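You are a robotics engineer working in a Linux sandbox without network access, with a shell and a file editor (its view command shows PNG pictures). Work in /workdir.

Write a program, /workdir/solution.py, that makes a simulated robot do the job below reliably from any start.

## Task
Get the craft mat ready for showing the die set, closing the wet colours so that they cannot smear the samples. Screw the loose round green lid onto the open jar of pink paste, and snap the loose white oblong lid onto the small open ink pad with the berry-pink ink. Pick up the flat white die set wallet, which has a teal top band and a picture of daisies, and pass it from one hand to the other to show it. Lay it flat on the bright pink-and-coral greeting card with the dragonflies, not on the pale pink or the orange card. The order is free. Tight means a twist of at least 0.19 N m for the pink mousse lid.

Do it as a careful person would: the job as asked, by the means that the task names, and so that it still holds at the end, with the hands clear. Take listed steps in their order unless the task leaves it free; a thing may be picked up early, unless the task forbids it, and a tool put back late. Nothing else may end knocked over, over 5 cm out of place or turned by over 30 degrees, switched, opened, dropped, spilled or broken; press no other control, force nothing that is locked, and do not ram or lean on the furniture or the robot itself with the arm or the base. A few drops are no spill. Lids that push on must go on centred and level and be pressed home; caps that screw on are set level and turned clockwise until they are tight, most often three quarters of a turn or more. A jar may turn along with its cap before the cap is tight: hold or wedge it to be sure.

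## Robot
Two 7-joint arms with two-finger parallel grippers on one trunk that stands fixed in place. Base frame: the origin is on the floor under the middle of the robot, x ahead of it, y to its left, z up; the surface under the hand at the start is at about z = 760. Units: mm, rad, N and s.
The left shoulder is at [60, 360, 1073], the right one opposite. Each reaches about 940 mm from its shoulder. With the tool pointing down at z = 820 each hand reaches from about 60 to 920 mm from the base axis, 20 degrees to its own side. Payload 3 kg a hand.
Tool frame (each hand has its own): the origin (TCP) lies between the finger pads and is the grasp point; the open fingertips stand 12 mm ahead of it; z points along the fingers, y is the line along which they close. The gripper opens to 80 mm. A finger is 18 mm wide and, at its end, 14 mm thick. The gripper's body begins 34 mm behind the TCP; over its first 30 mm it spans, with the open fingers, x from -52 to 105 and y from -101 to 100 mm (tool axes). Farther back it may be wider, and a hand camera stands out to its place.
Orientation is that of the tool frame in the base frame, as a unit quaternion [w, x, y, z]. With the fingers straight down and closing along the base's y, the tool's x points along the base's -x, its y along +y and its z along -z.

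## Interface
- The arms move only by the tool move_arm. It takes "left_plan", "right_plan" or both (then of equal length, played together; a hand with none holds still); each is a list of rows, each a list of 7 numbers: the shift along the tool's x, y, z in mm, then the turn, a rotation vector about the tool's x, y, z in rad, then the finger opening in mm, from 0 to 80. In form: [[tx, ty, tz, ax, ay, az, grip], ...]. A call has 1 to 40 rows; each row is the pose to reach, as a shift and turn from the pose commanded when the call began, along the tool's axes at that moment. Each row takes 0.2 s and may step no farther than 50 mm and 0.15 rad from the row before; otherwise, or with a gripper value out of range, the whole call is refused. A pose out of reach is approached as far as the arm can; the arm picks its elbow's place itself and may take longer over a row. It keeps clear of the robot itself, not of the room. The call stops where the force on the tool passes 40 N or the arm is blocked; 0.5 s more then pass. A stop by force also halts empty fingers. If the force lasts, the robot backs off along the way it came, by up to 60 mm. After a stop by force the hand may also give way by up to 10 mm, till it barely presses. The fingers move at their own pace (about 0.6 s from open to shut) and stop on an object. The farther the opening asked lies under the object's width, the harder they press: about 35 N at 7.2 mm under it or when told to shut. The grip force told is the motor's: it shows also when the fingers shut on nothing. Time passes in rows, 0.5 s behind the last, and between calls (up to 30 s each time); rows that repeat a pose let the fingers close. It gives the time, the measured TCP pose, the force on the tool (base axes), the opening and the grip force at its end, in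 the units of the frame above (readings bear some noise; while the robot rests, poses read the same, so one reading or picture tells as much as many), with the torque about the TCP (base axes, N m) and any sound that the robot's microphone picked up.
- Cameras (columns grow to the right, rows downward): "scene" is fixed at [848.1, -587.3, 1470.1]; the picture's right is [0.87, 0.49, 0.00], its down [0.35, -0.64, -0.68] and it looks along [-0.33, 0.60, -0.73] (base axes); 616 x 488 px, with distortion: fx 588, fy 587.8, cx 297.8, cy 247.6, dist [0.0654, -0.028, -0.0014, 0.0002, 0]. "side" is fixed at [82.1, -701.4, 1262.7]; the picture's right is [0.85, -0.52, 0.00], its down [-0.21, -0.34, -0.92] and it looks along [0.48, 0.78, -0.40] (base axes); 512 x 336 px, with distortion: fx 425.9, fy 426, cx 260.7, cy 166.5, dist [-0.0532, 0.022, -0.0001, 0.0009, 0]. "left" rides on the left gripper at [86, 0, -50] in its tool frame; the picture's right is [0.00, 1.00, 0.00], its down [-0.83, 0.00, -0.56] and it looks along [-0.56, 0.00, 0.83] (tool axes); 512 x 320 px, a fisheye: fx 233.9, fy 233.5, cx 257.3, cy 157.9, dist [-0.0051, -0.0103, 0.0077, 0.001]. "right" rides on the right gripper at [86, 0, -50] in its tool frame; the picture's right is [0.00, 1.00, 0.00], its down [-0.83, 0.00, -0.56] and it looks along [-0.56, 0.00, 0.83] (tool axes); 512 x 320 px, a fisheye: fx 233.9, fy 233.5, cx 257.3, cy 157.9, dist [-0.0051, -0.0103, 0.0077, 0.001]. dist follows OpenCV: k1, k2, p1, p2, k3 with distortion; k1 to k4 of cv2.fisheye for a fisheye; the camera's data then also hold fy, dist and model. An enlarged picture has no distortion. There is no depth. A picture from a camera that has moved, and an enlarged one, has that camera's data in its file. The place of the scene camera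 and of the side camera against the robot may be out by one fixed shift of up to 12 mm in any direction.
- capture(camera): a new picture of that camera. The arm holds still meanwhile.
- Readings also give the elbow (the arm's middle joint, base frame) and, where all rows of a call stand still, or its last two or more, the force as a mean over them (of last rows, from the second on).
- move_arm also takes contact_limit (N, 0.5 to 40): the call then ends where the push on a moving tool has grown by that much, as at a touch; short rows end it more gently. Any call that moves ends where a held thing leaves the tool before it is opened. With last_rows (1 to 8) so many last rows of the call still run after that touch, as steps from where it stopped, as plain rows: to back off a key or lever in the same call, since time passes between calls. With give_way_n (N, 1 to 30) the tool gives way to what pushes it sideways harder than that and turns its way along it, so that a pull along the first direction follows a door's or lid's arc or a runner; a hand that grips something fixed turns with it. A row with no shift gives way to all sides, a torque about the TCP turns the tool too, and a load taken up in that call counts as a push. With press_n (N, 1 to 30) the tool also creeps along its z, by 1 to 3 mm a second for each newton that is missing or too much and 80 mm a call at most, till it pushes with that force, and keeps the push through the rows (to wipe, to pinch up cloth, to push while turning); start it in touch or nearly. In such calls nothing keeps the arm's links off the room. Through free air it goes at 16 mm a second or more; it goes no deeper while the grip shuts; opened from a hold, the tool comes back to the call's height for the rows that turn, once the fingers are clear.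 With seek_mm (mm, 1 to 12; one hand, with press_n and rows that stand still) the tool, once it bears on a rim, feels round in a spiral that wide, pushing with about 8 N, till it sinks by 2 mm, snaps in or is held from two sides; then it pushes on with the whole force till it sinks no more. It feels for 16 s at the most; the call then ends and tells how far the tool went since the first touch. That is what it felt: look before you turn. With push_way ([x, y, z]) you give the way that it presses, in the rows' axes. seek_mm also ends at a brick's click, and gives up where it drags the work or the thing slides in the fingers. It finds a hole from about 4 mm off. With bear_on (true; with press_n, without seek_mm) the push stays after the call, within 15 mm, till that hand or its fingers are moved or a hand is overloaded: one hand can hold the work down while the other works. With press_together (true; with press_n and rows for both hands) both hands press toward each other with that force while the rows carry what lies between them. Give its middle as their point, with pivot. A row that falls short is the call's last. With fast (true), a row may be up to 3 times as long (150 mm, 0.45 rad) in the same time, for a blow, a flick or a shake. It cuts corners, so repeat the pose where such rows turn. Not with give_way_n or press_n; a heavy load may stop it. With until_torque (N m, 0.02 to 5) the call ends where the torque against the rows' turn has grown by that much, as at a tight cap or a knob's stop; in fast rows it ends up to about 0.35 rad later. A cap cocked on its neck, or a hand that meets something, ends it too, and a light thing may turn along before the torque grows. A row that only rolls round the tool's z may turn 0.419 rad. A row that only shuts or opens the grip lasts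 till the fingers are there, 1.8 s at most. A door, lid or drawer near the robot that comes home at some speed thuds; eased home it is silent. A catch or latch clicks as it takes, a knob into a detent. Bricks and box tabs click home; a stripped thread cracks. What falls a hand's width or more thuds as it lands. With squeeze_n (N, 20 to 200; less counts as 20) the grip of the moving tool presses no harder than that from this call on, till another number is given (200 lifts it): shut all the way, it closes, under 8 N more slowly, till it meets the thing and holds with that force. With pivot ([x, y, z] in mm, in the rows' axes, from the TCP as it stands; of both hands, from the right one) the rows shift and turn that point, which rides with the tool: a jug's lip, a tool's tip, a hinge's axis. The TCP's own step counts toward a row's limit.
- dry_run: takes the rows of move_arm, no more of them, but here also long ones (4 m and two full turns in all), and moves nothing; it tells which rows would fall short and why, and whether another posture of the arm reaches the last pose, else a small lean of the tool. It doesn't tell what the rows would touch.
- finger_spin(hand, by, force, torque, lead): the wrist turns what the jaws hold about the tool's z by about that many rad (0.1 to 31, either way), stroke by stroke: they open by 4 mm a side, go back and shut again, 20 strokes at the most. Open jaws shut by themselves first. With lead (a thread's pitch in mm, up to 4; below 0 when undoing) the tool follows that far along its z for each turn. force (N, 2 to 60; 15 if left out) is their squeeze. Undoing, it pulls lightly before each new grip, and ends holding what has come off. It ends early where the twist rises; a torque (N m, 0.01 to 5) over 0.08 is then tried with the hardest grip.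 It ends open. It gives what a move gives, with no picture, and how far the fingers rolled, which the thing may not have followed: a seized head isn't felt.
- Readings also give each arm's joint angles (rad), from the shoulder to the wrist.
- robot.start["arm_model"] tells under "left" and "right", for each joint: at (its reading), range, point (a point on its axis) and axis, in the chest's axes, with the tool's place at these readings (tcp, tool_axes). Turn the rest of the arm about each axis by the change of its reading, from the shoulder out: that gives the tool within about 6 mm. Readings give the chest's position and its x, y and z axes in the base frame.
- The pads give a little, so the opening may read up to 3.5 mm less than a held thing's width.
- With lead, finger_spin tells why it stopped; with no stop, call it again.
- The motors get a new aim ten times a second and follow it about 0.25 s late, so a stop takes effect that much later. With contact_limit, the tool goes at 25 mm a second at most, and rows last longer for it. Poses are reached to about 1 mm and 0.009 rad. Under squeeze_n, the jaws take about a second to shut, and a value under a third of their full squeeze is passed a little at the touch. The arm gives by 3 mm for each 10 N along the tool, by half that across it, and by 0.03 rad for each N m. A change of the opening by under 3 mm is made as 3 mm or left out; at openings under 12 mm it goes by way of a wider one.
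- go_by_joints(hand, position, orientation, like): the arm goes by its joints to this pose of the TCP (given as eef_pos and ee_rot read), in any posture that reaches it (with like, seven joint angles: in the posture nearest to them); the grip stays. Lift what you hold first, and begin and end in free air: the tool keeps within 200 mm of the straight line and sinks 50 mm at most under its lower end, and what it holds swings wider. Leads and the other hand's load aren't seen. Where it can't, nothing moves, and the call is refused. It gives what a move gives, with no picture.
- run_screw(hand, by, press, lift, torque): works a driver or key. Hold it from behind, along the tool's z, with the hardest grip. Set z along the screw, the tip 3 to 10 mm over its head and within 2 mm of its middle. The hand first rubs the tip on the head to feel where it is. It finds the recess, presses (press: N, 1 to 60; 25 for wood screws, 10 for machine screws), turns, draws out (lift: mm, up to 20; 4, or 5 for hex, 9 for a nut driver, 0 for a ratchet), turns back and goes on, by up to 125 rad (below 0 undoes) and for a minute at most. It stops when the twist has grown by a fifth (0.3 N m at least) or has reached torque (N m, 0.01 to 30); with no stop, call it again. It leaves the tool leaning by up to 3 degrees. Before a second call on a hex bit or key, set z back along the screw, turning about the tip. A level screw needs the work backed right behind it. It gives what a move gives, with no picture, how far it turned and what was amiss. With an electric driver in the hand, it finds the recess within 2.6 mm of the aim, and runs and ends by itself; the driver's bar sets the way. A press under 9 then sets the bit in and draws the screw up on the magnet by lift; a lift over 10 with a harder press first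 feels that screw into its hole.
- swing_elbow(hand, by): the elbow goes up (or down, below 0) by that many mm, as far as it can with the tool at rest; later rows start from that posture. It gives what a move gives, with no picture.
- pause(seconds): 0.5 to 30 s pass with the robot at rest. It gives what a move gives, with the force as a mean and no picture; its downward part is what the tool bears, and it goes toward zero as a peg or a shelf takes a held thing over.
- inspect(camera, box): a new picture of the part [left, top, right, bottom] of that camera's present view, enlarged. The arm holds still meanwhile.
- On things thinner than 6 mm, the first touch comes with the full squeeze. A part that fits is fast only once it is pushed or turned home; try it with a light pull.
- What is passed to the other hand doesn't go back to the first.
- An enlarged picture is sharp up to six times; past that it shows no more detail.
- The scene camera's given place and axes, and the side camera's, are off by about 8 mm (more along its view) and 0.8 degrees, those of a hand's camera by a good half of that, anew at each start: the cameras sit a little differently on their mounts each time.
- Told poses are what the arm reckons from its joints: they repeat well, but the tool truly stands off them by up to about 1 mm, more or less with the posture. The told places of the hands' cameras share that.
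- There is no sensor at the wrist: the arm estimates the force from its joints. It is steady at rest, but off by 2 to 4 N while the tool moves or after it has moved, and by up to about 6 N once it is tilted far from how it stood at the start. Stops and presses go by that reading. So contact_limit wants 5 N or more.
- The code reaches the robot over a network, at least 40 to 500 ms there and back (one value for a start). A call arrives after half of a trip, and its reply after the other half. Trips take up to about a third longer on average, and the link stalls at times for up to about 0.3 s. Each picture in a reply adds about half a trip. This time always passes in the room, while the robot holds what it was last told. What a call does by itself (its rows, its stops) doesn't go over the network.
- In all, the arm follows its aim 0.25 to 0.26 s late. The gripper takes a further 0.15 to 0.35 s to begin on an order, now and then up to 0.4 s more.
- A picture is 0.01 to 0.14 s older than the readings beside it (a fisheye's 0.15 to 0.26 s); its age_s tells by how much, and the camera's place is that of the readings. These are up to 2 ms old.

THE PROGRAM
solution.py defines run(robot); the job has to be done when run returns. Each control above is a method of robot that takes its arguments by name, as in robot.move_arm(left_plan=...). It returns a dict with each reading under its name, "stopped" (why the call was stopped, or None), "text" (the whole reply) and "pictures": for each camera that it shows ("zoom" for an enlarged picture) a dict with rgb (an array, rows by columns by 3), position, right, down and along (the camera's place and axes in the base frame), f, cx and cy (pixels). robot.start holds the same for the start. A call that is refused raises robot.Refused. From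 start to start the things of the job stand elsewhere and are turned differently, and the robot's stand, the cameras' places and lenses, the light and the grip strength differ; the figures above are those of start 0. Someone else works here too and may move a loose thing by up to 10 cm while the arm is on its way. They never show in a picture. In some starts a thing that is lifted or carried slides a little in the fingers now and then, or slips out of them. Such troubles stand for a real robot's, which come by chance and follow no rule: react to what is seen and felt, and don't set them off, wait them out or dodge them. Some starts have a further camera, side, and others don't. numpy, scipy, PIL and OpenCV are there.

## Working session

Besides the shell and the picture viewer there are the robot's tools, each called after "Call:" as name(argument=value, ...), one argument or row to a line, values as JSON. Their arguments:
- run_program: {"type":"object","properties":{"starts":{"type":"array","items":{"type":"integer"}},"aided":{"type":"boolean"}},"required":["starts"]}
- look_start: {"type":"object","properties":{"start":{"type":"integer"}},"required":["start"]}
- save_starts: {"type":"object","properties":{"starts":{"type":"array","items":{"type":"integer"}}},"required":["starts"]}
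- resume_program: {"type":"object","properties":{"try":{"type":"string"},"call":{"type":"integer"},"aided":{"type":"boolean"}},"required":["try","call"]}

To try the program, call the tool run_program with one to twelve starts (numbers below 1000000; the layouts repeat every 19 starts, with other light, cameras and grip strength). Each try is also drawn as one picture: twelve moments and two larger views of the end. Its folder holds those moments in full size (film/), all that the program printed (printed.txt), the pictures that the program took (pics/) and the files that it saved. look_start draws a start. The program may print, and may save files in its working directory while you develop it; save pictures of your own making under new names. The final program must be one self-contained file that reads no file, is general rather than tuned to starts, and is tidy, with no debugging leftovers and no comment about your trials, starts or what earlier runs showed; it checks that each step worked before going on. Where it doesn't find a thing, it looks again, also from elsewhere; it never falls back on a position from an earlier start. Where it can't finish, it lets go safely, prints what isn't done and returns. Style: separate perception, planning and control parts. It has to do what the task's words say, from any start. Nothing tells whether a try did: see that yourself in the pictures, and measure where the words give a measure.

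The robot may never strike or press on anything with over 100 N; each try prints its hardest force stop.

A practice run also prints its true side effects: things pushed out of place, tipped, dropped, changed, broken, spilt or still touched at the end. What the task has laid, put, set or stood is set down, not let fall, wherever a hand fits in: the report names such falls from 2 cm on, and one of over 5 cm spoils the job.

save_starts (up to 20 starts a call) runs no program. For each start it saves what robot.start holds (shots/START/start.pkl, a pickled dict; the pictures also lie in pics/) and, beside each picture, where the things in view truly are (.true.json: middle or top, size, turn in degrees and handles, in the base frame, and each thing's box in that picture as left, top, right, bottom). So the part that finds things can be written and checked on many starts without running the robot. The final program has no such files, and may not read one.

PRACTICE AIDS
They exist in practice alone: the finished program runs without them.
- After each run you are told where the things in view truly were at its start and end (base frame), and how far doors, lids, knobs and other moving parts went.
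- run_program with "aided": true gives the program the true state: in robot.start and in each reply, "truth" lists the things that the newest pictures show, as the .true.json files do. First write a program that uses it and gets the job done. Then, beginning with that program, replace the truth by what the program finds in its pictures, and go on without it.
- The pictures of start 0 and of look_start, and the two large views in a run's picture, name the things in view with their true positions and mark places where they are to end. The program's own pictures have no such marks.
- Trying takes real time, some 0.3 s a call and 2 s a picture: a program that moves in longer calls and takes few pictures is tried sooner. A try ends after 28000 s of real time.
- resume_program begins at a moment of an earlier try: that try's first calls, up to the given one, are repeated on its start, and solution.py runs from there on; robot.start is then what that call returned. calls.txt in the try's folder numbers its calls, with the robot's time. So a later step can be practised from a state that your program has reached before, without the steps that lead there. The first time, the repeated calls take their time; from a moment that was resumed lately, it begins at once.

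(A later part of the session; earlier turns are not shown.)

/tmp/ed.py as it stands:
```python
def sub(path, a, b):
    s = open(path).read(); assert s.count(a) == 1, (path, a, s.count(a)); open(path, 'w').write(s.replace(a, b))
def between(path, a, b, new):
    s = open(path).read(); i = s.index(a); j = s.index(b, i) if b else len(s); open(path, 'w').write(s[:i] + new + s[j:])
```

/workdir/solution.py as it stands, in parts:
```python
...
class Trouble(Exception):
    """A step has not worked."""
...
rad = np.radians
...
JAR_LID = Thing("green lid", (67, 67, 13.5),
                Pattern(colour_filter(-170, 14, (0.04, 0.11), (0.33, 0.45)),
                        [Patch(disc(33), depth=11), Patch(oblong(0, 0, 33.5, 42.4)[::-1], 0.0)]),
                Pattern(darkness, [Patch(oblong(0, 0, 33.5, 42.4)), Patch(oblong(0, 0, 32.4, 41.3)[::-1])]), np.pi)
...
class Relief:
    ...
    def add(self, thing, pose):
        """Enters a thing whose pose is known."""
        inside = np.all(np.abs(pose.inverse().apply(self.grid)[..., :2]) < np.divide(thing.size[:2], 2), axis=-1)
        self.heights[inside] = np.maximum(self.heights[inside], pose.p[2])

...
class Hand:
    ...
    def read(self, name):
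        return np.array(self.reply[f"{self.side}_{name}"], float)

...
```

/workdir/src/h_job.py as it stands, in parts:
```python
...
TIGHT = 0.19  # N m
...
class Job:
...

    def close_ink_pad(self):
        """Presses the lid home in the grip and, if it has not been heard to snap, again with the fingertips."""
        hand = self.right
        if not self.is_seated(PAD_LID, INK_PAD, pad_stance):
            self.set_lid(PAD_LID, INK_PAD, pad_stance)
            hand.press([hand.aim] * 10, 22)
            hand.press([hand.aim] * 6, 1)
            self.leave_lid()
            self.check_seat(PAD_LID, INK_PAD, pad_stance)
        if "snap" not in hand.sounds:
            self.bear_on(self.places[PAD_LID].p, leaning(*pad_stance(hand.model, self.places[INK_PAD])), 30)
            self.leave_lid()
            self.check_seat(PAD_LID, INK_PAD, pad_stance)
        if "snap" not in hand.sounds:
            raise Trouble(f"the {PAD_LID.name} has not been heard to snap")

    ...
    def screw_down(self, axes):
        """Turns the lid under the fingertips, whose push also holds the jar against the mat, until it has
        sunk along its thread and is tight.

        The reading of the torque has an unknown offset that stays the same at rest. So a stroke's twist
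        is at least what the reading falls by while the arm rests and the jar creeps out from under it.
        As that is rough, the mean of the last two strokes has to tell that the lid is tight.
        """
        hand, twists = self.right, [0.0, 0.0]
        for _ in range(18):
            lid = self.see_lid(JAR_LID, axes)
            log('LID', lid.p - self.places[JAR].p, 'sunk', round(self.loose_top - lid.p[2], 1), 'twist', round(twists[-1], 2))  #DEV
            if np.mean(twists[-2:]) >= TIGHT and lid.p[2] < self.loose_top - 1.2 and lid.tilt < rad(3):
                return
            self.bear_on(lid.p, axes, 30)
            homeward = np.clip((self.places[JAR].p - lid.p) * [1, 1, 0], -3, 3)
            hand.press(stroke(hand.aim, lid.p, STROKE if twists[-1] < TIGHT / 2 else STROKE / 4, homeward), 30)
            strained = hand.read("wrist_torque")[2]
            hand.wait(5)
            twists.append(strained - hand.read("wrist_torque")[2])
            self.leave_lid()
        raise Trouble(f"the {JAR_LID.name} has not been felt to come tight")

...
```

```bash
cd /workdir; cat src/b_perception.py src/c_things.py src/d_relief.py
```

```text
# ======================================================================================
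# Perception: pictures
# ======================================================================================

class View:
    """A picture of a hand camera, plain (fisheye) or enlarged (pinhole), with the fingers' opening."""

    def __init__(self, picture, opening, mount=np.zeros(6), cast=np.ones(3)):
        self.picture = picture
        self.opening = opening
        self.told = Pose(np.array(picture["position"], float), axes_from(picture["along"], np.array(picture["down"])))
        self.camera = self.told.changed(mount)
        self.rgb = picture["rgb"].astype(np.float32) / np.float32(cast)
        self.focal = np.array([picture["f"], picture.get("fy", picture["f"])])
        self.centre = np.array([picture["cx"], picture["cy"]])
        self.fisheye = picture.get("dist") if picture.get("model") == "fisheye" else None

    def project(self, points):
        local = self.camera.inverse().apply(points)
        if self.fisheye is None:
            return local[..., :2] / np.maximum(local[..., 2:], 1e-3) * self.focal + self.centre
        radius = np.hypot(local[..., :1], local[..., 1:2]) + 1e-9
        angle = np.arctan2(radius, local[..., 2:])
        angle = angle * np.polyval([*self.fisheye[::-1], 1.0], angle ** 2)
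        return local[..., :2] / radius * angle * self.focal + self.centre

    def unobstructed(self, points):
        """Which points lie in the lens's field and not behind the hand's own fingers or body."""
        local = self.camera.inverse().apply(points)
        free = local[..., 2] > np.cos(rad(60)) * np.linalg.norm(local, axis=-1)
        ray = local @ CAMERA.R.T
        for face in (10.0, -10.0):
            share = (face - CAMERA.p[0]) / np.minimum(ray[..., 0], -1e-6)
            aside = np.abs(share * ray[..., 1]) - self.opening / 2
            ahead = CAMERA.p[2] + share * ray[..., 2]
            free &= (share > 1) | ~((ahead < -26) | ((ahead < 14) & (aside > -3) & (aside < 32)))
        return free

    def sample(self, image, points):
        """The image's values at a 2D array of points in the room, and where they are valid."""
        pixels = self.project(points).astype(np.float32)
        inside = np.all((pixels >= 1) & (pixels <= np.array(image.shape[1::-1]) - 2), axis=-1)
        return cv2.remap(image, pixels, None, cv2.INTER_LINEAR), inside & self.unobstructed(points)


def plane_points(frame, half, step):
    """A grid in the frame's xy plane: columns go along its x, rows along its y."""
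    x, y = (np.arange(-h, h + step / 2, step) for h in np.broadcast_to(half, 2))
    return frame.apply(np.stack([*np.meshgrid(x, y), np.zeros((len(y), len(x)))], axis=-1))


def colour_cast(pictures):
    """The camera's colour of grey, taken from the bright parts of its pictures (mostly the table)."""
    pixels = np.concatenate([picture["rgb"][:200, 100:-100].reshape(-1, 3) for picture in pictures]).astype(float)
    bright = pixels[(pixels.min(axis=1) > np.median(pixels.min(axis=1))) & (pixels.max(axis=1) < 245)]
    return np.median(bright / bright[:, 1:2], axis=0)


def chroma(rgb):
    """Red and blue against green, free of the brightness."""
    level = rgb.mean(axis=-1) + 15
    return (rgb[..., 0] - rgb[..., 1]) / level, (rgb[..., 2] - rgb[..., 1]) / level


def colour_filter(hue, width, rise, fall=(8.0, 9.0)):
    """A filter that gives 1 within width of a hue (degrees), where the strength lies between the two ramps."""
    def passes(rgb):
        red, blue = chroma(cv2.GaussianBlur(rgb, None, 0.6))
        strength = np.hypot(red, blue)
        off = np.abs((np.degrees(np.arctan2(blue, red)) - hue + 180) % 360 - 180)
        return np.float32(np.clip(2 - off / width, 0, 1) * np.interp(strength, [*rise, *fall], [0, 1, 1, 0]))
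    return passes


def pink_or_glare(rgb):
    """Passes what is faintly pink, unless it is too dark to tell, and what glare has whitened."""
    level = cv2.GaussianBlur(rgb.mean(axis=-1), None, 0.6)
    bright = np.percentile(level, 95)
    pink = colour_filter(0, 60, (0.0, 0.07))(rgb) * np.interp(level, [40, 70], [0, 1])
    return np.float32(np.maximum(pink, np.interp(level, [bright, bright + 25], [0, 1])))


def redness(rgb):
    return chroma(rgb)[0]


def darkness(rgb):
    return -rgb[..., 1]


# ======================================================================================
# Perception: finding and measuring flat patterns
# ======================================================================================

@dataclass
class Patch:
    """A polygon on a thing's top face. It runs counter-clockwise round what the colour filter shows
    brighter, clockwise round a hole; depth is the height of a side in the same colour."""
    corners: np.ndarray
    value: float = 1.0
    depth: float = 0.0
    closed: bool = True


def oblong(x, y, length, width, radius=0.0):
    corners = []
    for quarter, (sx, sy) in enumerate([(1, 1), (-1, 1), (-1, -1), (1, -1)]):
        middle = np.array([x + sx * (length / 2 - radius), y + sy * (width / 2 - radius)])
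        steps = np.linspace(0, 1, 4) if radius else [0]
        corners += [middle + radius * heading((quarter + s) * np.pi / 2)[:2] for s in steps]
    return np.array(corners)


def disc(radius):
    return radius * np.array([heading(a)[:2] for a in np.linspace(0, 2 * np.pi, 120, endpoint=False)])


@dataclass
class Pattern:
    """What a top face looks like through a colour filter, with a blank margin round it."""
    colour: callable
    patches: list
    margin: float = 5.0

    @property
    def radius(self):
        return max(np.linalg.norm(patch.corners, axis=1).max() for patch in self.patches)

    def template(self, yaw, step):
        """The pattern drawn at this yaw, and the mask of the patches with their margin."""
        half = int((self.radius + self.margin) / step) + 2
        drawn, covered = np.zeros((2, 6 * half + 3, 6 * half + 3), np.float32)
        for patch in self.patches:
            corners = np.int32(np.round((patch.corners @ turn(yaw * UP)[:2, :2].T / step + half) * 3 + 1))
            cv2.fillPoly(drawn, [corners], patch.value)
            cv2.fillPoly(covered, [corners], 1.0)
        drawn, covered = (cv2.resize(a, (2 * half + 1,) * 2, interpolation=cv2.INTER_AREA) for a in (drawn, covered))
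        return drawn, np.float32(ndimage.distance_transform_edt(covered < 0.5) <= self.margin / step)

    def edges(self):
        """Points along the outlines, the normals towards their darker side, and their depths."""
        outlines = [np.vstack([p.corners, p.corners[:1]]) if p.closed else p.corners for p in self.patches]
        spacing = sum(np.linalg.norm(np.diff(outline, axis=0), axis=1).sum() for outline in outlines) / 240
        rows = []
        for patch, outline in zip(self.patches, outlines):
            for a, b in zip(outline, outline[1:]):
                count = int(round(np.linalg.norm(b - a) / spacing))
                normal = np.cross([*unit(b - a), 0], UP)
                rows += [[*(a + (b - a) * (k + 1) / (count + 1)), 0, *normal, patch.depth] for k in range(count)]
        rows = np.array(rows)
        return rows[:, :3], rows[:, 3:6], rows[:, 6]


def search(views, pattern, frames, half, step, yaws):
    """Slides and turns the pattern over the frames' planes. Returns its best pose and score (1 is a full match)."""
    images = [pattern.colour(view.rgb) for view in views]
    templates = [pattern.template(yaw, step) for yaw in yaws]
    best, best_score = None, -np.inf
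    for frame in frames:
        grid = plane_points(frame, np.add(half, pattern.radius + pattern.margin), step)
        total, weights = np.zeros((2, *grid.shape[:2]), np.float32)
        for view, image in zip(views, images):
            values, valid = view.sample(image, grid)
            sight = view.camera.p - grid
            weight = valid * ((sight @ frame.R[:, 2]) ** 2 / np.sum(sight ** 2, axis=-1)) ** 3
            total += weight * values
            weights += weight
        seen = total / np.maximum(weights, 1e-9)
        for yaw, (drawn, mask) in zip(yaws, templates):
            overlap = cv2.filter2D(seen, -1, drawn, borderType=cv2.BORDER_CONSTANT)
            present = cv2.filter2D(seen ** 2, -1, mask, borderType=cv2.BORDER_CONSTANT)
            score = (2 * overlap - present) / np.sum(drawn ** 2)
            if score.max() > best_score:
                best_score = float(score.max())
                best = Pose(grid[np.unravel_index(score.argmax(), score.shape)], frame.R @ turn(yaw * UP))
    return best, best_score


def find_edges(view, image, pattern_edges, pose, reach):
    """Looks for each edge point within reach of where the pose puts it.

    Returns the points that were found, their normals, their pixels and the picture's way across the edge.
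    """
    points, normals, depths = pattern_edges
    side_seen = np.sum((pose.inverse().apply(view.camera.p) - points) * normals, axis=1) > 0
    rim = points - np.outer(depths * side_seen, UP)
    offsets = np.arange(-24, 25) * reach / 16
    profiles, valid = view.sample(image, pose.apply(rim[:, None] + offsets[:, None] * normals[:, None]))
    slope = -ndimage.gaussian_filter1d(profiles, 2.5, order=1, mode="nearest")
    peak = 8 + slope[:, 8:-8].argmax(axis=1)
    before, top, after = (slope[np.arange(len(rim)), peak + k] for k in (-1, 0, 1))
    use = valid.all(axis=1) & (top > 1e-4) & (top >= before) & (top >= after)
    if use.sum() < 12:
        return None
    use &= top > 0.2 * np.median(top[use])
    shift = offsets[peak] + (after - before) / np.maximum(2 * top - before - after, 1e-9) * reach / 32
    edge = (rim + shift[:, None] * normals)[use]
    pixels = view.project(pose.apply(edge))
    along = view.project(pose.apply(edge + 0.1 * np.cross(UP, normals[use]))) - pixels
    return rim[use], normals[use], pixels, along[:, ::-1] * [1, -1] / np.linalg.norm(along, axis=1, keepdims=True)


def refine(views, pattern, start, spread, reaches):
    """Fits the pattern's edges to the views; spread tells how far each of the pose's six numbers may be off.

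    Returns the pose, and the share of the edges that lie in place in the view that shows most of them.
    """
    edges = pattern.edges()
    images = [pattern.colour(view.rgb) for view in views]
    spread = np.array([*spread, 0.5])  # the seventh number lets all patches swell, as blur makes them
    scaled = np.zeros(7)
    for reach in reaches:
        pose = start.changed((scaled * spread)[:6])
        found = [(view, find_edges(view, image, edges, pose, reach)) for view, image in zip(views, images)]
        found = [(view, *hits) for view, hits in found if hits]
        if not found:
            return start, 0.0

        def misses(x):
            moved, swell = start.changed((x * spread)[:6]), x[6] * spread[6]
            return [np.sum((view.project(moved.apply(rim + swell * normals)) - pixels) * across, axis=1)
                    for view, rim, normals, pixels, across in found]

        for _ in range(4):
            off = np.concatenate(misses(scaled))
            noise = max(1.5 * np.median(np.abs(off)), 0.3)
            weight = 0.4 / noise / (1 + (off / (2.5 * noise)) ** 2)
            scaled = least_squares(lambda x: np.append(np.concatenate(misses(x)) * weight, x), scaled, method="lm").x
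    in_place = max(np.sum(np.abs(off) < 2.0) for off in misses(scaled))
    return start.changed((scaled * spread)[:6]), in_place / len(edges[0])


# ======================================================================================
# Perception: how a hand camera truly sits on its mount
# ======================================================================================

FINGER_CORNER = 49.0  # the outer corners of the open finger pads, either side of FINGER_FACE
FINGER_FACE = Pose(np.array([9.0, 0.65, 9.9]), axes_from([1, 0, 0], UP))
FINGER_PADS = Pattern(darkness, [Patch(np.array([[0, -13], [0, 0], [-8, 0]]) + [FINGER_CORNER, 0], closed=False),
                                 Patch(np.array([[8, 0], [0, 0], [0, -13]]) - [FINGER_CORNER, 0], closed=False)])


def finger_face(views):
    """Where the open finger pads appear, in the camera's frame, or None. Only they are dark in every view."""
    view = View({**views[0].picture, "rgb": np.max([other.picture["rgb"] for other in views], axis=0)}, np.inf)
    told = view.told @ CAMERA.inverse() @ FINGER_FACE
    starts = [told.changed(np.array([x, y, 0, 0, 0, 0])) for x in (-5, 5) for y in (-8, 0, 8)]
    fits = [refine([view], FINGER_PADS, start, [5, 5, 8, 1e-4, 1e-4, 0.02], (10, 5, 2, 1.2)) for start in starts]
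    face, share = max(fits, key=lambda fit: fit[1])
    return view.told.inverse() @ face if share > 0.85 else None


def match_features(views):
    """For pairs of views, the rays (each in its camera's frame) along which both see the same feature."""
    grid = plane_points(Pose.level(*TABLE_MIDDLE, TABLE_Z, 0), TABLE_HALF, 1.0)
    sift = cv2.SIFT_create(2500, contrastThreshold=0.012)
    found = []
    for view in views:
        grey, valid = view.sample(view.rgb[..., 1].copy(), grid)
        valid &= np.linalg.norm(grid - view.camera.p, axis=-1) < 600
        grey = np.clip(grey * 200 / np.percentile(grey[valid], 90), 0, 255).astype(np.uint8)
        keys = sift.detect(grey, ndimage.binary_erosion(valid, iterations=8).astype(np.uint8))
        upright = {key.pt: cv2.KeyPoint(*key.pt, key.size, 0, key.response, key.octave) for key in keys}
        keys, marks = sift.compute(grey, list(upright.values()))
        rays = view.told.inverse().apply(np.reshape([[*key.pt, 0.0] for key in keys], (-1, 3)) + grid[0, 0])
        found.append((rays / np.linalg.norm(rays, axis=1, keepdims=True), marks))
    pairs = []
    for (i, (a, marks_a)), (j, (b, marks_b)) in itertools.combinations(enumerate(found), 2):
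        matches = cv2.BFMatcher().knnMatch(marks_a, marks_b, k=2) if min(len(a), len(b)) > 8 else []
        good = [best for best, second in matches if best.distance < 0.7 * second.distance]
        if len(good) >= 8:
            pairs.append((i, j, a[[m.queryIdx for m in good]], b[[m.trainIdx for m in good]]))
    return pairs


def calibrate_mount(views):
    """The change of the camera's told pose that makes the views' rays meet and puts the fingers in place."""
    pairs = match_features(views)
    face = finger_face(views)
    corners = [[-FINGER_CORNER, 0, 0], [FINGER_CORNER, 0, 0]]
    true_corners = (CAMERA.inverse() @ FINGER_FACE).apply(corners)

    def finger_misses(change):
        if face is None:
            return np.zeros(4)
        seen, meant = face.apply(corners), (true_corners - change[:3]) @ turn(change[3:6])
        return (meant[:, :2] - seen[:, :2] * meant[:, 2:] / seen[:, 2:]).ravel()

    def ray_misses(change):
        """By how many mrad each pair of rays misses the plane through both cameras."""
        cameras = [view.told.changed(change[:6] + own) for view, own in zip(views, change[6:].reshape(-1, 6))]
        angles = [np.zeros(1)]
        for i, j, a, b in pairs:
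            base = unit(cameras[j].p - cameras[i].p)
            a, b = a @ cameras[i].R.T, b @ cameras[j].R.T
            angles.append(np.cross(a, b) @ base / np.sqrt(2 - (a @ base) ** 2 - (b @ base) ** 2))
        return 1000 * np.concatenate(angles)

    # Six numbers for the mount, and six small ones for the arm's own error at each view.
    spread = np.concatenate([np.repeat([6.0, 0.008], 3), np.tile(np.repeat([0.4, 0.0007], 3), len(views))])
    scaled = np.zeros(len(spread))
    for noise in (30, 15, 8, 4, 2, 2):
        weight = 1.5 / noise / (1 + (ray_misses(scaled * spread) / noise) ** 2)
        scaled = least_squares(lambda x: np.concatenate([ray_misses(x * spread) * weight,
                                                         finger_misses(x * spread) / 0.1, x]), scaled, method="lm").x
    return (scaled * spread)[:6]


# ======================================================================================
# Perception: the things of the job. A thing's pose is that of the middle of its top face.
# ======================================================================================

@dataclass(eq=False)
class Thing:
    name: str
    size: tuple  # length, width, height
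    rough: Pattern  # for finding it
    fine: Pattern  # for measuring it
    period: float  # the turn after which it looks the same (0 if it is round)
    floors: tuple = (3,)  # the heights over the table at which it may stand
    shown: float = 0.85  # the share of its fine edges that a close view has to show

    @property
    def step(self):
        """The size of the cells in which it is searched for."""
        return max(self.rough.radius / 25, 1.2)


SWATCHES_X, RULE_X = 3.25, 18.05  # the middle of the nine swatches on the white lid, and the dark rule over them
SWATCHES = [Patch(oblong(SWATCHES_X + 8.35 * i, 8.35 * j, 7.17, 7.17), 0.62 + 0.14 * (j - i))
            for i in (-1, 0, 1) for j in (-1, 0, 1)]
PAD_LID = Thing("white lid", (68.5, 39, 12), Pattern(colour_filter(16, 6, (0.0, 0.8)), SWATCHES, 7),
                Pattern(redness, SWATCHES), 2 * np.pi)
FELT = [Patch(oblong(0, 0, 54.5, 27.9, 3))]
INK_PAD = Thing("open ink pad", (67, 39, 13), Pattern(colour_filter(15, 7, (0.25, 0.5)), FELT, 4),
                Pattern(redness, FELT), np.pi)
JAR_LID = Thing("green lid", (67, 67, 13.5),
                Pattern(colour_filter(-170, 14, (0.04, 0.11), (0.33, 0.45)),
                        [Patch(disc(33), depth=11), Patch(oblong(0, 0, 33.5, 42.4)[::-1], 0.0)]),
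                Pattern(darkness, [Patch(oblong(0, 0, 33.5, 42.4)), Patch(oblong(0, 0, 32.4, 41.3)[::-1])]), np.pi)
JAR = Thing("open jar", (66, 66, 36),
            Pattern(colour_filter(0, 18, (0.025, 0.07), (0.17, 0.25)), [Patch(disc(31), depth=12)], 12),
            Pattern(pink_or_glare, [Patch(disc(30.55))]), 0.0, shown=0.5)
WALLET_PRINT = [Patch(oblong(84.4, 0, 36.2, 150)), Patch(oblong(-0.8, 25.8, 107.8, 73.4), 0.7)]
WALLET = Thing("wallet", (205, 150, 4), Pattern(colour_filter(166, 14, (0.06, 0.3)), WALLET_PRINT, 12),
               Pattern(colour_filter(166, 40, (0.0, 0.5)), WALLET_PRINT), 2 * np.pi, tuple(range(5, 140, 20)), 0.5)
CARD_PRINT = Pattern(colour_filter(14, 17, (0.3, 0.55)), [Patch(oblong(0, 0, 173, 124))], 12)
CARD = Thing("dragonfly card", (181, 133, 5), CARD_PRINT, CARD_PRINT, np.pi)
LIDS = (PAD_LID, JAR_LID)
THINGS = (*LIDS, INK_PAD, JAR, WALLET, CARD)


def match(views, thing, frames, half):
    """The best pose for a thing in these frames' planes, up to half off their origins, and its score."""
    return search(views, thing.rough, frames, half, thing.step, np.arange(0, max(thing.period, 0.1), np.pi / 18))


def find_thing(views, thing, expected, half, tilt=1e-4):
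    """The rough pose of a thing that may be off the expected one by half, and tilted by about tilt, or None."""
    pose, score = match(views, thing, [expected], half)
    log('  find', thing.name, round(score, 2), pose)  #DEV
    if score < 0.55:
        return None
    near = sorted(views, key=lambda view: np.linalg.norm(view.camera.p - pose.p))[:5]
    spread = [3 * thing.step, 3 * thing.step, 4 * thing.step, tilt, tilt, 0.1]
    return refine(near, thing.rough, pose, spread, thing.step * np.array([3, 2, 1.5]))[0]


def find_anywhere(views, thing, middle=TABLE_MIDDLE, half=TABLE_HALF):
    """The rough pose of a thing within the area, or None. A lid may also have fallen on or against others."""
    def levels(floors):
        return [Pose.level(*middle[:2], TABLE_Z + floor + thing.size[2], 0) for floor in floors]

    pose, score = match(views, thing, levels(thing.floors), half)
    if thing in LIDS and score < 0.78:
        pose, score = match(views, thing, levels(range(3, 70, 12)), half)
    if thing is JAR_LID and score < 0.88:
        slopes = [turn(rad(angle) * heading(rad(way))) for angle in (20, 40) for way in range(0, 360, 30)]
        frames = [Pose(pose.p + height * UP, axes) for axes in slopes for height in (-8, 0, 8)]
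        leant, leant_score = match(views, thing, frames, 20)
        if leant_score > score + 0.06:
            return find_thing(views, thing, leant, 10, 0.1)
    return find_thing(views, thing, pose, 10)


def turned_by_rule(view, lid):
    """The white lid's pose, turned so that its rule is in place: in glare, the swatches alone look alike four ways."""
    def contrast(pose):
        strips = plane_points(pose.shifted(RULE_X * pose.R[:, 0]), (0.85, 10), 0.85)
        before, rule, after = view.sample(darkness(view.rgb), strips)[0].mean(axis=0)
        return rule - max(before, after)

    middle = lid.apply(SWATCHES_X * AHEAD)
    return max((lid.swung(middle, quarter * np.pi / 2 * lid.R[:, 2]) for quarter in range(4)), key=contrast)


def measure_thing(views, thing, rough, tilt=1e-4):
    """The exact pose of a thing from close views, or None if they do not show it there."""
    spread = [3 * thing.step, 3 * thing.step, 4 * thing.step, tilt, tilt, 0.1]
    rough = refine(views, thing.rough, rough, spread, thing.step * np.array([2.5, 1.5]))[0]
    pose, share = refine(views, thing.fine, rough, spread, thing.step * np.array([1.5, 0.8, 0.5]))
    if thing is PAD_LID:
        pose = turned_by_rule(views[0], pose)
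    log('  measure', thing.name, round(share, 2), pose, truth=thing)  #DEV
    return pose if share > thing.shown else None


# ======================================================================================
# Perception: what stands in the hands' way
# ======================================================================================

class Relief:
    """The heights of what stands on the table. A point counts as solid where most views
    agree on its colour, and that is not the colour of the table behind it."""

    STEP = 4.0

    def __init__(self, views):
        self.views = views
        self.grid = plane_points(Pose.level(*TABLE_MIDDLE, TABLE_Z + 3, 0), TABLE_HALF, self.STEP)
        images = [cv2.GaussianBlur(np.log(view.rgb + 20), None, 1.0) for view in views]
        gains = np.ma.median(self.departures(images, self.grid).reshape(len(views), -1, 3), axis=1).filled(0)
        images = [image - gain for image, gain in zip(images, gains)]
        unlike_table = np.linalg.norm(self.departures(images, self.grid).filled(0), axis=-1)
        self.heights = np.full(self.grid.shape[:2], TABLE_Z)
        for height in range(20, 130, 6):
            points = self.grid + height * UP
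            departures = self.departures(images, points)
            votes = np.linalg.norm(departures.filled(1), axis=-1) < 0.15
            for vote, view, unlike in zip(votes, views, unlike_table):
                behind = points + (points - view.camera.p) * height / (view.camera.p[2] - points[0, 0, 2])
                vote &= self.lookup(unlike, behind) > 0.2
            share = votes.sum(axis=0) / np.maximum(departures[..., 0].count(axis=0), 4)
            self.heights[ndimage.uniform_filter(share, 3) > 0.5] = points[0, 0, 2]

    def departures(self, images, points):
        """By how much each view's colour at the points differs from the median of those that look down on them."""
        samples = []
        for view, image in zip(self.views, images):
            colours, valid = view.sample(image, points)
            sight = view.camera.p - points
            valid &= sight[..., 2] > 0.6 * np.linalg.norm(sight, axis=-1)
            samples.append(np.ma.array(colours, mask=np.dstack([~valid] * 3)))
        samples = np.ma.stack(samples)
        return samples - np.ma.median(samples, axis=0)

    def lookup(self, cells, points):
        columns, rows = np.moveaxis((points - self.grid[0, 0])[..., :2] / self.STEP, -1, 0)
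        return ndimage.map_coordinates(cells, [rows, columns], order=0)

    def add(self, thing, pose):
        """Enters a thing whose pose is known."""
        inside = np.all(np.abs(pose.inverse().apply(self.grid)[..., :2]) < np.divide(thing.size[:2], 2), axis=-1)
        self.heights[inside] = np.maximum(self.heights[inside], pose.p[2])

    def overlap(self, points):
        """By how much, in all, the points lie inside what stands there or close beside it."""
        return np.sum(np.maximum(self.lookup(ndimage.maximum_filter(self.heights, 7), points) - points[:, 2], 0))


def room_under(views, wallet, points):
    """The share of these points under the wallet through which some view sees the plain grey table."""
    free = np.zeros(points.shape[:2], bool)
    local = wallet.inverse().apply(points)
    for view in views:
        colours, valid = view.sample(view.rgb, points)
        camera = wallet.inverse().apply(view.camera.p)
        crossing = local + (camera - local) * local[..., 2:] / (local[..., 2:] - camera[2])
        valid &= np.any(np.abs(crossing[..., :2]) > np.divide(WALLET.size[:2], 2) + 6, axis=-1)
        free |= valid & (np.hypot(*chroma(colours)) < 0.15)
    return free.mean()
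```

```bash
cd /workdir; grep -H "heard: pop\|snap, snap" runs/*/log.txt | cut -c1-260; echo; grep -H "heard: snap" runs/026_start227/log.txt runs/027_start225/log.txt | cut -c1-260; echo; grep -B8 -A3 "heard: snap" runs/027_start225/log.txt | cut -c1-220
```

```text
runs/024_start206/log.txt:123  217.1     . r <[ 754.6 -133.4  829.4] yaw 90.0 tilt 154.8> miss 0.8 0.003 w 79.9 0.1 F [ 1.8 -2.3  0.2] q [ 0.3  0.8 -0.   1.5  0.6  0.8  1.4]   heard: pop
runs/026_start227/log.txt:149  282.6     . r <[ 792.3 -152.   832.9] yaw 75.0 tilt 154.7> miss 2.4 0.005 w 79.8 0.1 F [ 0.7 -0.2  4.8] q [ 0.2  0.9 -0.   1.4  0.6  0.7  1.6]   heard: pop, pop
runs/026_start227/log.txt:150  283.6     . r <[ 792.  -151.6  832.6] yaw 74.8 tilt 155.1> miss 1.9 0.007 w 79.7 0.0 F [ 2.2 -1.5  5.9] q [ 0.2  0.9 -0.   1.4  0.6  0.7  1.6]   heard: snap, snap
runs/026_start227/log.txt:391  716.8     . r <[ 786.6 -156.3  839.9] yaw 114.9 tilt 117.4> miss 10.4 0.016 w 78.5 0.1 F [ 4.  -3.5 20.3] q [-0.1  0.9  0.3  1.5  1.3  0.8  0.5]   heard: pop
runs/027_start225/log.txt:182  410.7     . r <[ 745.4 -145.9  820. ] yaw -149.1 tilt 166.3> miss 20.5 0.01 w 79.6 0.1 F [-1.  -0.9  1.5] q [ 0.3  0.8  0.   1.6  0.3  0.7 -0.5] contact_limit=6 STOP heard: pop / stopped in row 7 (right hand): the force on the to
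runs/027_start225/log.txt:195  435.4     . r <[ 745.5 -144.4  816. ] yaw -148.8 tilt 166.7> miss 16.9 0.004 w 79.6 0.0 F [-0.7  0.3  4.7] q [ 0.3  0.8 -0.   1.6  0.3  0.7 -0.5] contact_limit=6 STOP heard: pop / stopped in row 8 (right hand): the force on the t
runs/027_start225/log.txt:208  460.2     . r <[ 745.  -144.5  814.5] yaw -148.6 tilt 166.8> miss 15.4 0.005 w 79.6 0.0 F [-0.9 -0.7  2.8] q [ 0.3  0.8 -0.   1.6  0.3  0.7 -0.5] contact_limit=6 STOP heard: pop / stopped in row 7 (right hand): the force on the t

runs/026_start227/log.txt:150  283.6     . r <[ 792.  -151.6  832.6] yaw 74.8 tilt 155.1> miss 1.9 0.007 w 79.7 0.0 F [ 2.2 -1.5  5.9] q [ 0.2  0.9 -0.   1.4  0.6  0.7  1.6]   heard: snap, snap
runs/026_start227/log.txt:392  717.9     . r <[ 785.4 -155.9  832.5] yaw 113.5 tilt 118.3> miss 3.2 0.03 w 79.8 0.1 F [-0.1 -0.7  0.3] q [-0.1  0.9  0.3  1.5  1.3  0.8  0.5]  STOP heard: snap / stops so far: 1, the hardest at 40 N / stopped in row 1 (right han
runs/027_start225/log.txt:198  440.1     . r <[ 742.  -154.2  853.8] yaw -148.6 tilt 166.7> miss 1.9 0.002 w 79.6 0.1 F [-0.5 -1.   0.8] q [ 0.3  0.7 -0.   1.6  0.3  0.7 -0.5]   heard: snap

190  422.5     . r <[ 744.7 -145.1 1010.1] yaw -148.6 tilt 166.8> miss 0.5 0.003 w 79.6 0.1 F [-1.2 -0.2  2.8] q [ 0.3  0.5 -0.1  1.5  0.3  1.  -0.4] joints  
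191  429.8     . r <[ 744.3 -144.6  849.6] yaw -148.6 tilt 166.8> miss 0.2 0.003 w 79.6 0.1 F [-2.  -1.4  3.2] q [ 0.3  0.7 -0.   1.6  0.3  0.7 -0.5] contact_limit=12  
192  429.8   find green lid 0.95 <[ 744.5 -144.5  796.8] yaw 169.8 tilt 35.8>
193  429.8   measure green lid 0.99 <[ 745.4 -143.7  797.2] yaw 169.8 tilt 35.8> | true [749.0, -142.0, 792.0] -89.0 36 [758.0, 825.0]
194  433.0     . r <[ 744.4 -144.6  829.5] yaw -148.6 tilt 166.8> miss 0.3 0.003 w 79.6 0.1 F [ 0.1 -1.7  2.9] q [ 0.3  0.8 -0.   1.6  0.3  0.7 -0.5] contact_limit=12  
195  435.4     . r <[ 745.5 -144.4  816. ] yaw -148.8 tilt 166.7> miss 16.9 0.004 w 79.6 0.0 F [-0.7  0.3  4.7] q [ 0.3  0.8 -0.   1.6  0.3  0.7 -0.5] contact_limit=6 STOP heard: pop / stopped in row 8 (right hand): the 
195  435.4 TROUBLE close_jar something is in the way at the green lid
197  438.6     . r <[ 745.3 -144.4  815.7] yaw -148.8 tilt 166.7> miss 0.4 0.0 w 80.0 0.2 F [-1.   0.4  4.3] q [ 0.3  0.8 -0.   1.6  0.3  0.7 -0.5]   
198  440.1     . r <[ 742.  -154.2  853.8] yaw -148.6 tilt 166.7> miss 1.9 0.002 w 79.6 0.1 F [-0.5 -1.   0.8] q [ 0.3  0.7 -0.   1.6  0.3  0.7 -0.5]   heard: snap
199  441.2     . r <[ 743.8 -153.2  855.7] yaw -148.6 tilt 166.7> miss 1.0 0.002 w 79.6 0.1 F [-1.3 -2.2  1.3] q [ 0.3  0.7 -0.   1.6  0.3  0.7 -0.5]   
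200  443.0     . r <[ 742.6 -152.4 1010.3] yaw -148.6 tilt 166.9> miss 1.1 0.005 w 79.6 0.0 F [0.1 0.1 1.9] q [ 0.3  0.5 -0.   1.6  0.3  1.  -0.4]   
202  446.1     . l <[ 399.9  419.8 1060.4] yaw -179.9 tilt 179.9> miss 0.5 0.003 w 80.0 0.0 F [-0.9 -0.6  0.6] q [-0.3 -0.6  0.1  2.7  0.1  1.1 -0.2]   
```

```bash
cd /workdir; cat > /tmp/e1.py <<'EOF'
exec(open('/tmp/ed.py').read())
sub('src/h_job.py','''    def close_ink_pad(self):
''','''    def snapped(self):
        """Whether a lid has been heard to snap on, and not to pop off again."""
        return self.right.sounds.rfind("snap") > self.right.sounds.rfind("pop")

    def close_ink_pad(self):
''')
s=open('src/h_job.py').read().replace('if "snap" not in hand.sounds:','if not self.snapped():'); open('src/h_job.py','w').write(s)
sub('src/h_job.py','''            if np.mean(twists[-2:]) >= TIGHT and lid.p[2] < self.loose_top - 1.2 and lid.tilt < rad(3):
''','''            sunk = self.loose_top - lid.p[2]
            if abs(sunk) > 7:
                self.loose_top = None
                raise Trouble(f"the {JAR_LID.name} has come off the jar")
            if np.mean(twists[-2:]) >= TIGHT and sunk > 1.2 and lid.tilt < rad(3):
''')
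EOF
python3 /tmp/e1.py; cat dev/build.sh; bash dev/build.sh final; wc -l solution.py; grep -n "DEV\|log(" solution.py; awk 'length>120{print FILENAME": "FNR": "length}' solution.py; python3 -m pyflakes solution.py 2>&1 | head; python3 - <<'EOF'
import ast,re
src=open('/workdir/solution.py').read(); t=ast.parse(src)
names=set()
for n in ast.walk(t):
    if isinstance(n,(ast.FunctionDef,ast.ClassDef)): names.add(n.name)
    elif isinstance(n,ast.Name) and isinstance(n.ctx,ast.Store): names.add(n.id)
    elif isinstance(n,ast.Attribute) and isinstance(n.ctx,ast.Store): names.add(n.attr)
    elif isinstance(n,ast.arg): names.add(n.arg)
    elif isinstance(n,ast.alias): names.add(n.asname or n.name)
print([n for n in names if len(re.findall(r'\b'+re.escape(n)+r'\b',src))<2])
EOF
```

```text
#!/bin/bash
# dev build (with logging) unless called with "final"
cd /workdir
if [ "$1" = final ]; then cat src/*.py | grep -v '#DEV$' > solution.py; else cat src/*.py dev/log.py > solution.py; for a in "$@"; do echo "$a" >> solution.py; done; fi
python3 -c "import ast;ast.parse(open('solution.py').read())" && python3 -B -c "import solution"
1399 solution.py
537:        images = [cv2.GaussianBlur(np.log(view.rgb + 20), None, 1.0) for view in views]
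python3.13: No module named pyflakes
['run', '__matmul__']
```

Call:
run_program(
  starts=[457,461,462,464,466,467,468,470,471,472,473,474],
)

```text
start 457: the program ran to its end; ended at 408 s after 236 calls; force stops 0; side effects: none; picture: runs/030_start457/film.png
truly, at the start (base frame, mm): pink mousse jar middle [831.0, -167.0, 784.0], turned 65.0 degrees; pink dye ink pad middle [589.0, -107.0, 773.0], turned -66.0 degrees; die set wallet middle [412.0, 180.0, 848.0], turned -90.0 degrees; dragonfly greeting card middle [696.0, 149.0, 769.0], turned -85.0 degrees; yellow blending tool middle [560.0, -255.0, 796.0], turned -90.0 degrees; pink dye pad lid middle [450.0, -120.0, 766.0], turned -90.0 degrees; die wallet cover middle [412.0, 180.0, 850.0], turned to -0.0 degrees (shut 0.0, open 178.0); wooden stamp middle [535.0, -355.0, 772.0], turned -82.0 degrees; pink blending tool middle [630.0, -255.0, 796.0], turned -90.0 degrees; coral dye pad lid middle [606.0, -144.0, 778.0], turned -66.0 degrees; coral dye ink pad middle [606.0, -144.0, 773.0], turned -66.0 degrees; dragonfly greeting card front middle [696.0, 149.0, 771.0], turned to -0.0 degrees (shut 0.0, open 178.0); wooden stamp middle [600.0, -340.0, 772.0], turned -96.0 degrees; wooden card rack middle [440.0, 180.0, 803.0], turned -90.0 degrees; flower folder flap middle [689.0, 304.0, 774.0], turned to -0.0 degrees (shut 0.0, open 178.0); glass craft mat middle [695.0, 97.0, 763.0], turned -90.0 degrees
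truly, at the end (base frame, mm): pink mousse jar middle [832.0, -167.0, 784.0], turned 60.0 degrees; pink dye ink pad middle [589.0, -106.0, 773.0], turned -66.0 degrees; die set wallet middle [697.0, 143.0, 775.0], turned -85.0 degrees; dragonfly greeting card middle [696.0, 149.0, 770.0], turned -85.0 degrees; wooden stamp middle [535.0, -355.0, 772.0], turned -82.0 degrees; yellow blending tool middle [560.0, -255.0, 796.0], turned -90.0 degrees; wooden stamp middle [600.0, -340.0, 772.0], turned -96.0 degrees; wooden card rack middle [440.0, 180.0, 803.0], turned -90.0 degrees; cream card panel middle [595.0, -485.0, 760.0], turned -87.0 degrees; pink blending tool middle [630.0, -255.0, 796.0], turned -90.0 degrees; peach card blank front middle [610.0, 565.0, 764.0], turned to 2.4 degrees (shut 0.0, open 178.0); peach card blank middle [610.0, 565.0, 760.0], turned -92.0 degrees; leaf folder flap middle [657.0, 339.0, 769.0], turned to -0.0 degrees (shut 0.0, open 178.0); leaf embossing folder middle [657.0, 339.0, 767.0], turned -59.0 degrees; blue cleaning cloth middle [358.0, -692.0, 761.0], its own corners [[251.0, -595.0, 761.0], [259.0, -793.0, 761.0], [458.0, -785.0, 761.0], [450.0, -588.0, 761.0]], 100% lying open; flower folder flap middle [689.0, 305.0, 774.0], turned to -0.0 degrees (shut 0.0, open 178.0)
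truly, parts that move: die wallet cover turns from 0 (shut) to 178 (open) degrees: -0 at the start, -0 to -0 on the way, -0 at the end; dragonfly greeting card front turns from 0 (shut) to 178 (open) degrees: -0 at the start, -0 to -0 on the way, -0 at the end; flower folder flap turns from 0 (shut) to 178 (open) degrees: -0 at the start, -0 to -0 on the way, -0 at the end; leaf folder flap turns from 0 (shut) to 178 (open) degrees: -0 at the start, -0 to -0 on the way, -0 at the end; orange card flap turns from 0 (shut) to 178 (open) degrees: -0 at the start, -0 to -0 on the way, -0 at the end; white card blank front turns from 0 (shut) to 178 (open) degrees: 2.4 at the start, 2.4 to 2.4 on the way, 2.4 at the end; pale pink greeting card front turns from 0 (shut) to 178 (open) degrees: -0 at the start, -0 to -0 on the way, -0 at the end; peach card blank front turns from 0 (shut) to 178 (open) degrees: 2.4 at the start, 2.4 to 2.4 on the way, 2.4 at the end

start 461: the program ran to its end; ended at 574 s after 318 calls; force stops 0; side effects: none; picture: runs/030_start461/film.png
truly, at the start (base frame, mm): pink mousse jar middle [825.0, -208.0, 784.0], turned 16.0 degrees; pink dye ink pad middle [589.0, -157.0, 773.0], turned -66.0 degrees; die set wallet middle [412.0, 130.0, 848.0], turned -90.0 degrees; dragonfly greeting card middle [696.0, 99.0, 769.0], turned -85.0 degrees; yellow blending tool middle [560.0, -305.0, 796.0], turned -90.0 degrees; flower folder flap middle [689.0, 254.0, 774.0], turned to -0.0 degrees (shut 0.0, open 178.0); flower embossing folder middle [689.0, 254.0, 772.0], turned -68.0 degrees; die wallet cover middle [412.0, 130.0, 850.0], turned to -0.0 degrees (shut 0.0, open 178.0); leaf folder flap middle [657.0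, 289.0, 769.0], turned to -0.0 degrees (shut 0.0, open 178.0); pink dye pad lid middle [450.0, -170.0, 766.0], turned -90.0 degrees; leaf embossing folder middle [657.0, 289.0, 767.0], turned -59.0 degrees; coral dye pad lid middle [606.0, -194.0, 778.0], turned -66.0 degrees; flower folder sleeve middle [719.0, 266.0, 773.0], turned -68.0 degrees; dragonfly greeting card front middle [696.0, 99.0, 771.0], turned to -0.0 degrees (shut 0.0, open 178.0); leaf folder sleeve middle [684.0, 305.0, 768.0], turned -59.0 degrees; coral dye ink pad middle [606.0, -194.0, 773.0], turned -66.0 degrees
truly, at the end (base frame, mm): pink mousse jar middle [825.0, -208.0, 784.0], turned 2.0 degrees; pink dye ink pad middle [590.0, -157.0, 773.0], turned -66.0 degrees; die set wallet middle [697.0, 94.0, 775.0], turned -86.0 degrees; dragonfly greeting card middle [696.0, 99.0, 770.0], turned -85.0 degrees; wooden stamp middle [535.0, -405.0, 772.0], turned -82.0 degrees; yellow blending tool middle [560.0, -305.0, 796.0], turned -90.0 degrees; wooden stamp middle [600.0, -390.0, 772.0], turned -96.0 degrees; pink blending tool middle [630.0, -305.0, 796.0], turned -90.0 degrees; cream card panel middle [595.0, -535.0, 760.0], turned -87.0 degrees; peach card blank front middle [610.0, 515.0, 764.0], turned to 2.4 degrees (shut 0.0, open 178.0); peach card blank middle [610.0, 515.0, 760.0], turned -92.0 degrees; wooden card rack middle [440.0, 130.0, 803.0], turned -90.0 degrees; leaf folder flap middle [657.0, 289.0, 769.0], turned to -0.0 degrees (shut 0.0, open 178.0); leaf embossing folder middle [657.0, 289.0, 767.0], turned -59.0 degrees; coral dye pad lid middle [606.0, -194.0, 778.0], turned -66.0 degrees; white blending tool middle [700.0, -302.0, 796.0], turned -90.0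 degrees
truly, parts that move: flower folder flap turns from 0 (shut) to 178 (open) degrees: -0 at the start, -0 to -0 on the way, -0 at the end; die wallet cover turns from 0 (shut) to 178 (open) degrees: -0 at the start, -0 to -0 on the way, -0 at the end; leaf folder flap turns from 0 (shut) to 178 (open) degrees: -0 at the start, -0 to -0 on the way, -0 at the end; dragonfly greeting card front turns from 0 (shut) to 178 (open) degrees: -0 at the start, -0 to -0 on the way, -0 at the end; pale pink greeting card front turns from 0 (shut) to 178 (open) degrees: -0 at the start, -0 to -0 on the way, -0 at the end; orange card flap turns from 0 (shut) to 178 (open) degrees: -0 at the start, -0 to -0 on the way, -0 at the end; peach card blank front turns from 0 (shut) to 178 (open) degrees: 2.4 at the start, 2.4 to 2.4 on the way, 2.4 at the end; punch lever turns from 0 (shut) to 15 (open) degrees: -0 at the start, -0 to -0 on the way, -0 at the end

start 462: the program ran to its end; ended at 417 s after 248 calls; force stops 0; side effects: none; picture: runs/030_start462/film.png
truly, at the start (base frame, mm): pink mousse jar middle [832.0, -60.0, 784.0], turned -138.0 degrees; pink dye ink pad middle [589.0, -57.0, 773.0], turned -66.0 degrees; die set wallet middle [413.0, 230.0, 848.0], turned -90.0 degrees; dragonfly greeting card middle [697.0, 199.0, 769.0], turned -85.0 degrees; yellow pigment pad lid middle [719.0, -68.0, 815.0], turned -119.0 degrees; pink blending tool middle [630.0, -205.0, 796.0], turned -90.0 degrees; yellow pigment ink pad middle [719.0, -68.0, 809.0], turned -119.0 degrees; white blending tool middle [700.0, -202.0, 796.0], turned -90.0 degrees; yellow blending tool middle [560.0, -205.0, 796.0], turned -90.0 degrees;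 flower folder flap middle [689.0, 354.0, 774.0], turned to -0.0 degrees (shut 0.0, open 178.0); flower embossing folder middle [689.0, 354.0, 772.0], turned -68.0 degrees; die wallet cover middle [413.0, 230.0, 850.0], turned to -0.0 degrees (shut 0.0, open 178.0); coral dye pad lid middle [606.0, -94.0, 778.0], turned -66.0 degrees; leaf folder flap middle [657.0, 389.0, 769.0], turned to -0.0 degrees (shut 0.0, open 178.0); red pigment pad lid middle [720.0, -66.0, 797.0], turned -114.0 degrees; leaf embossing folder middle [657.0, 389.0, 767.0], turned -59.0 degrees
truly, at the end (base frame, mm): pink mousse jar middle [833.0, -60.0, 784.0], turned 168.0 degrees; pink dye ink pad middle [589.0, -57.0, 773.0], turned -66.0 degrees; die set wallet middle [697.0, 194.0, 775.0], turned -86.0 degrees; dragonfly greeting card middle [696.0, 199.0, 770.0], turned -84.0 degrees; wooden card rack middle [440.0, 230.0, 803.0], turned -90.0 degrees; wooden stamp middle [535.0, -305.0, 772.0], turned -82.0 degrees; cream card panel middle [595.0, -435.0, 760.0], turned -87.0 degrees; wooden stamp middle [600.0, -290.0, 772.0], turned -96.0 degrees; blue cleaning cloth middle [358.0, -642.0, 761.0], its own corners [[251.0, -545.0, 761.0], [259.0, -743.0, 761.0], [458.0, -735.0, 761.0], [450.0, -538.0, 761.0]], 100% lying open; yellow blending tool middle [560.0, -205.0, 796.0], turned -90.0 degrees; leaf folder flap middle [657.0, 389.0, 769.0], turned to -0.0 degrees (shut 0.0, open 178.0); leaf embossing folder middle [657.0, 389.0, 767.0], turned -59.0 degrees; white card blank front middle [585.0, -610.0, 764.0], turned to 2.4 degrees (shut 0.0, open 178.0); white card blank middle [585.0, -610.0, 760.0], turned -92.0 degrees; peach card blank front middle [610.0, 615.0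, 764.0], turned to 2.4 degrees (shut 0.0, open 178.0); flower folder flap middle [689.0, 354.0, 774.0], turned to -0.0 degrees (shut 0.0, open 178.0)
truly, parts that move: flower folder flap turns from 0 (shut) to 178 (open) degrees: -0 at the start, -0 to -0 on the way, -0 at the end; die wallet cover turns from 0 (shut) to 178 (open) degrees: -0 at the start, -0 to -0 on the way, -0 at the end; leaf folder flap turns from 0 (shut) to 178 (open) degrees: -0 at the start, -0 to -0 on the way, -0 at the end; dragonfly greeting card front turns from 0 (shut) to 178 (open) degrees: -0 at the start, -0 to -0 on the way, -0 at the end; white card blank front turns from 0 (shut) to 178 (open) degrees: 2.4 at the start, 2.4 to 2.4 on the way, 2.4 at the end; orange card flap turns from 0 (shut) to 178 (open) degrees: -0 at the start, -0 to -0 on the way, -0 at the end; pale pink greeting card front turns from 0 (shut) to 178 (open) degrees: -0 at the start, -0 to -0 on the way, -0 at the end; peach card blank front turns from 0 (shut) to 178 (open) degrees: 2.4 at the start, 2.4 to 2.4 on the way, 2.4 at the end

start 464: the program ran to its end; ended at 450 s after 241 calls; force stops 0; side effects: none; picture: runs/030_start464/film.png
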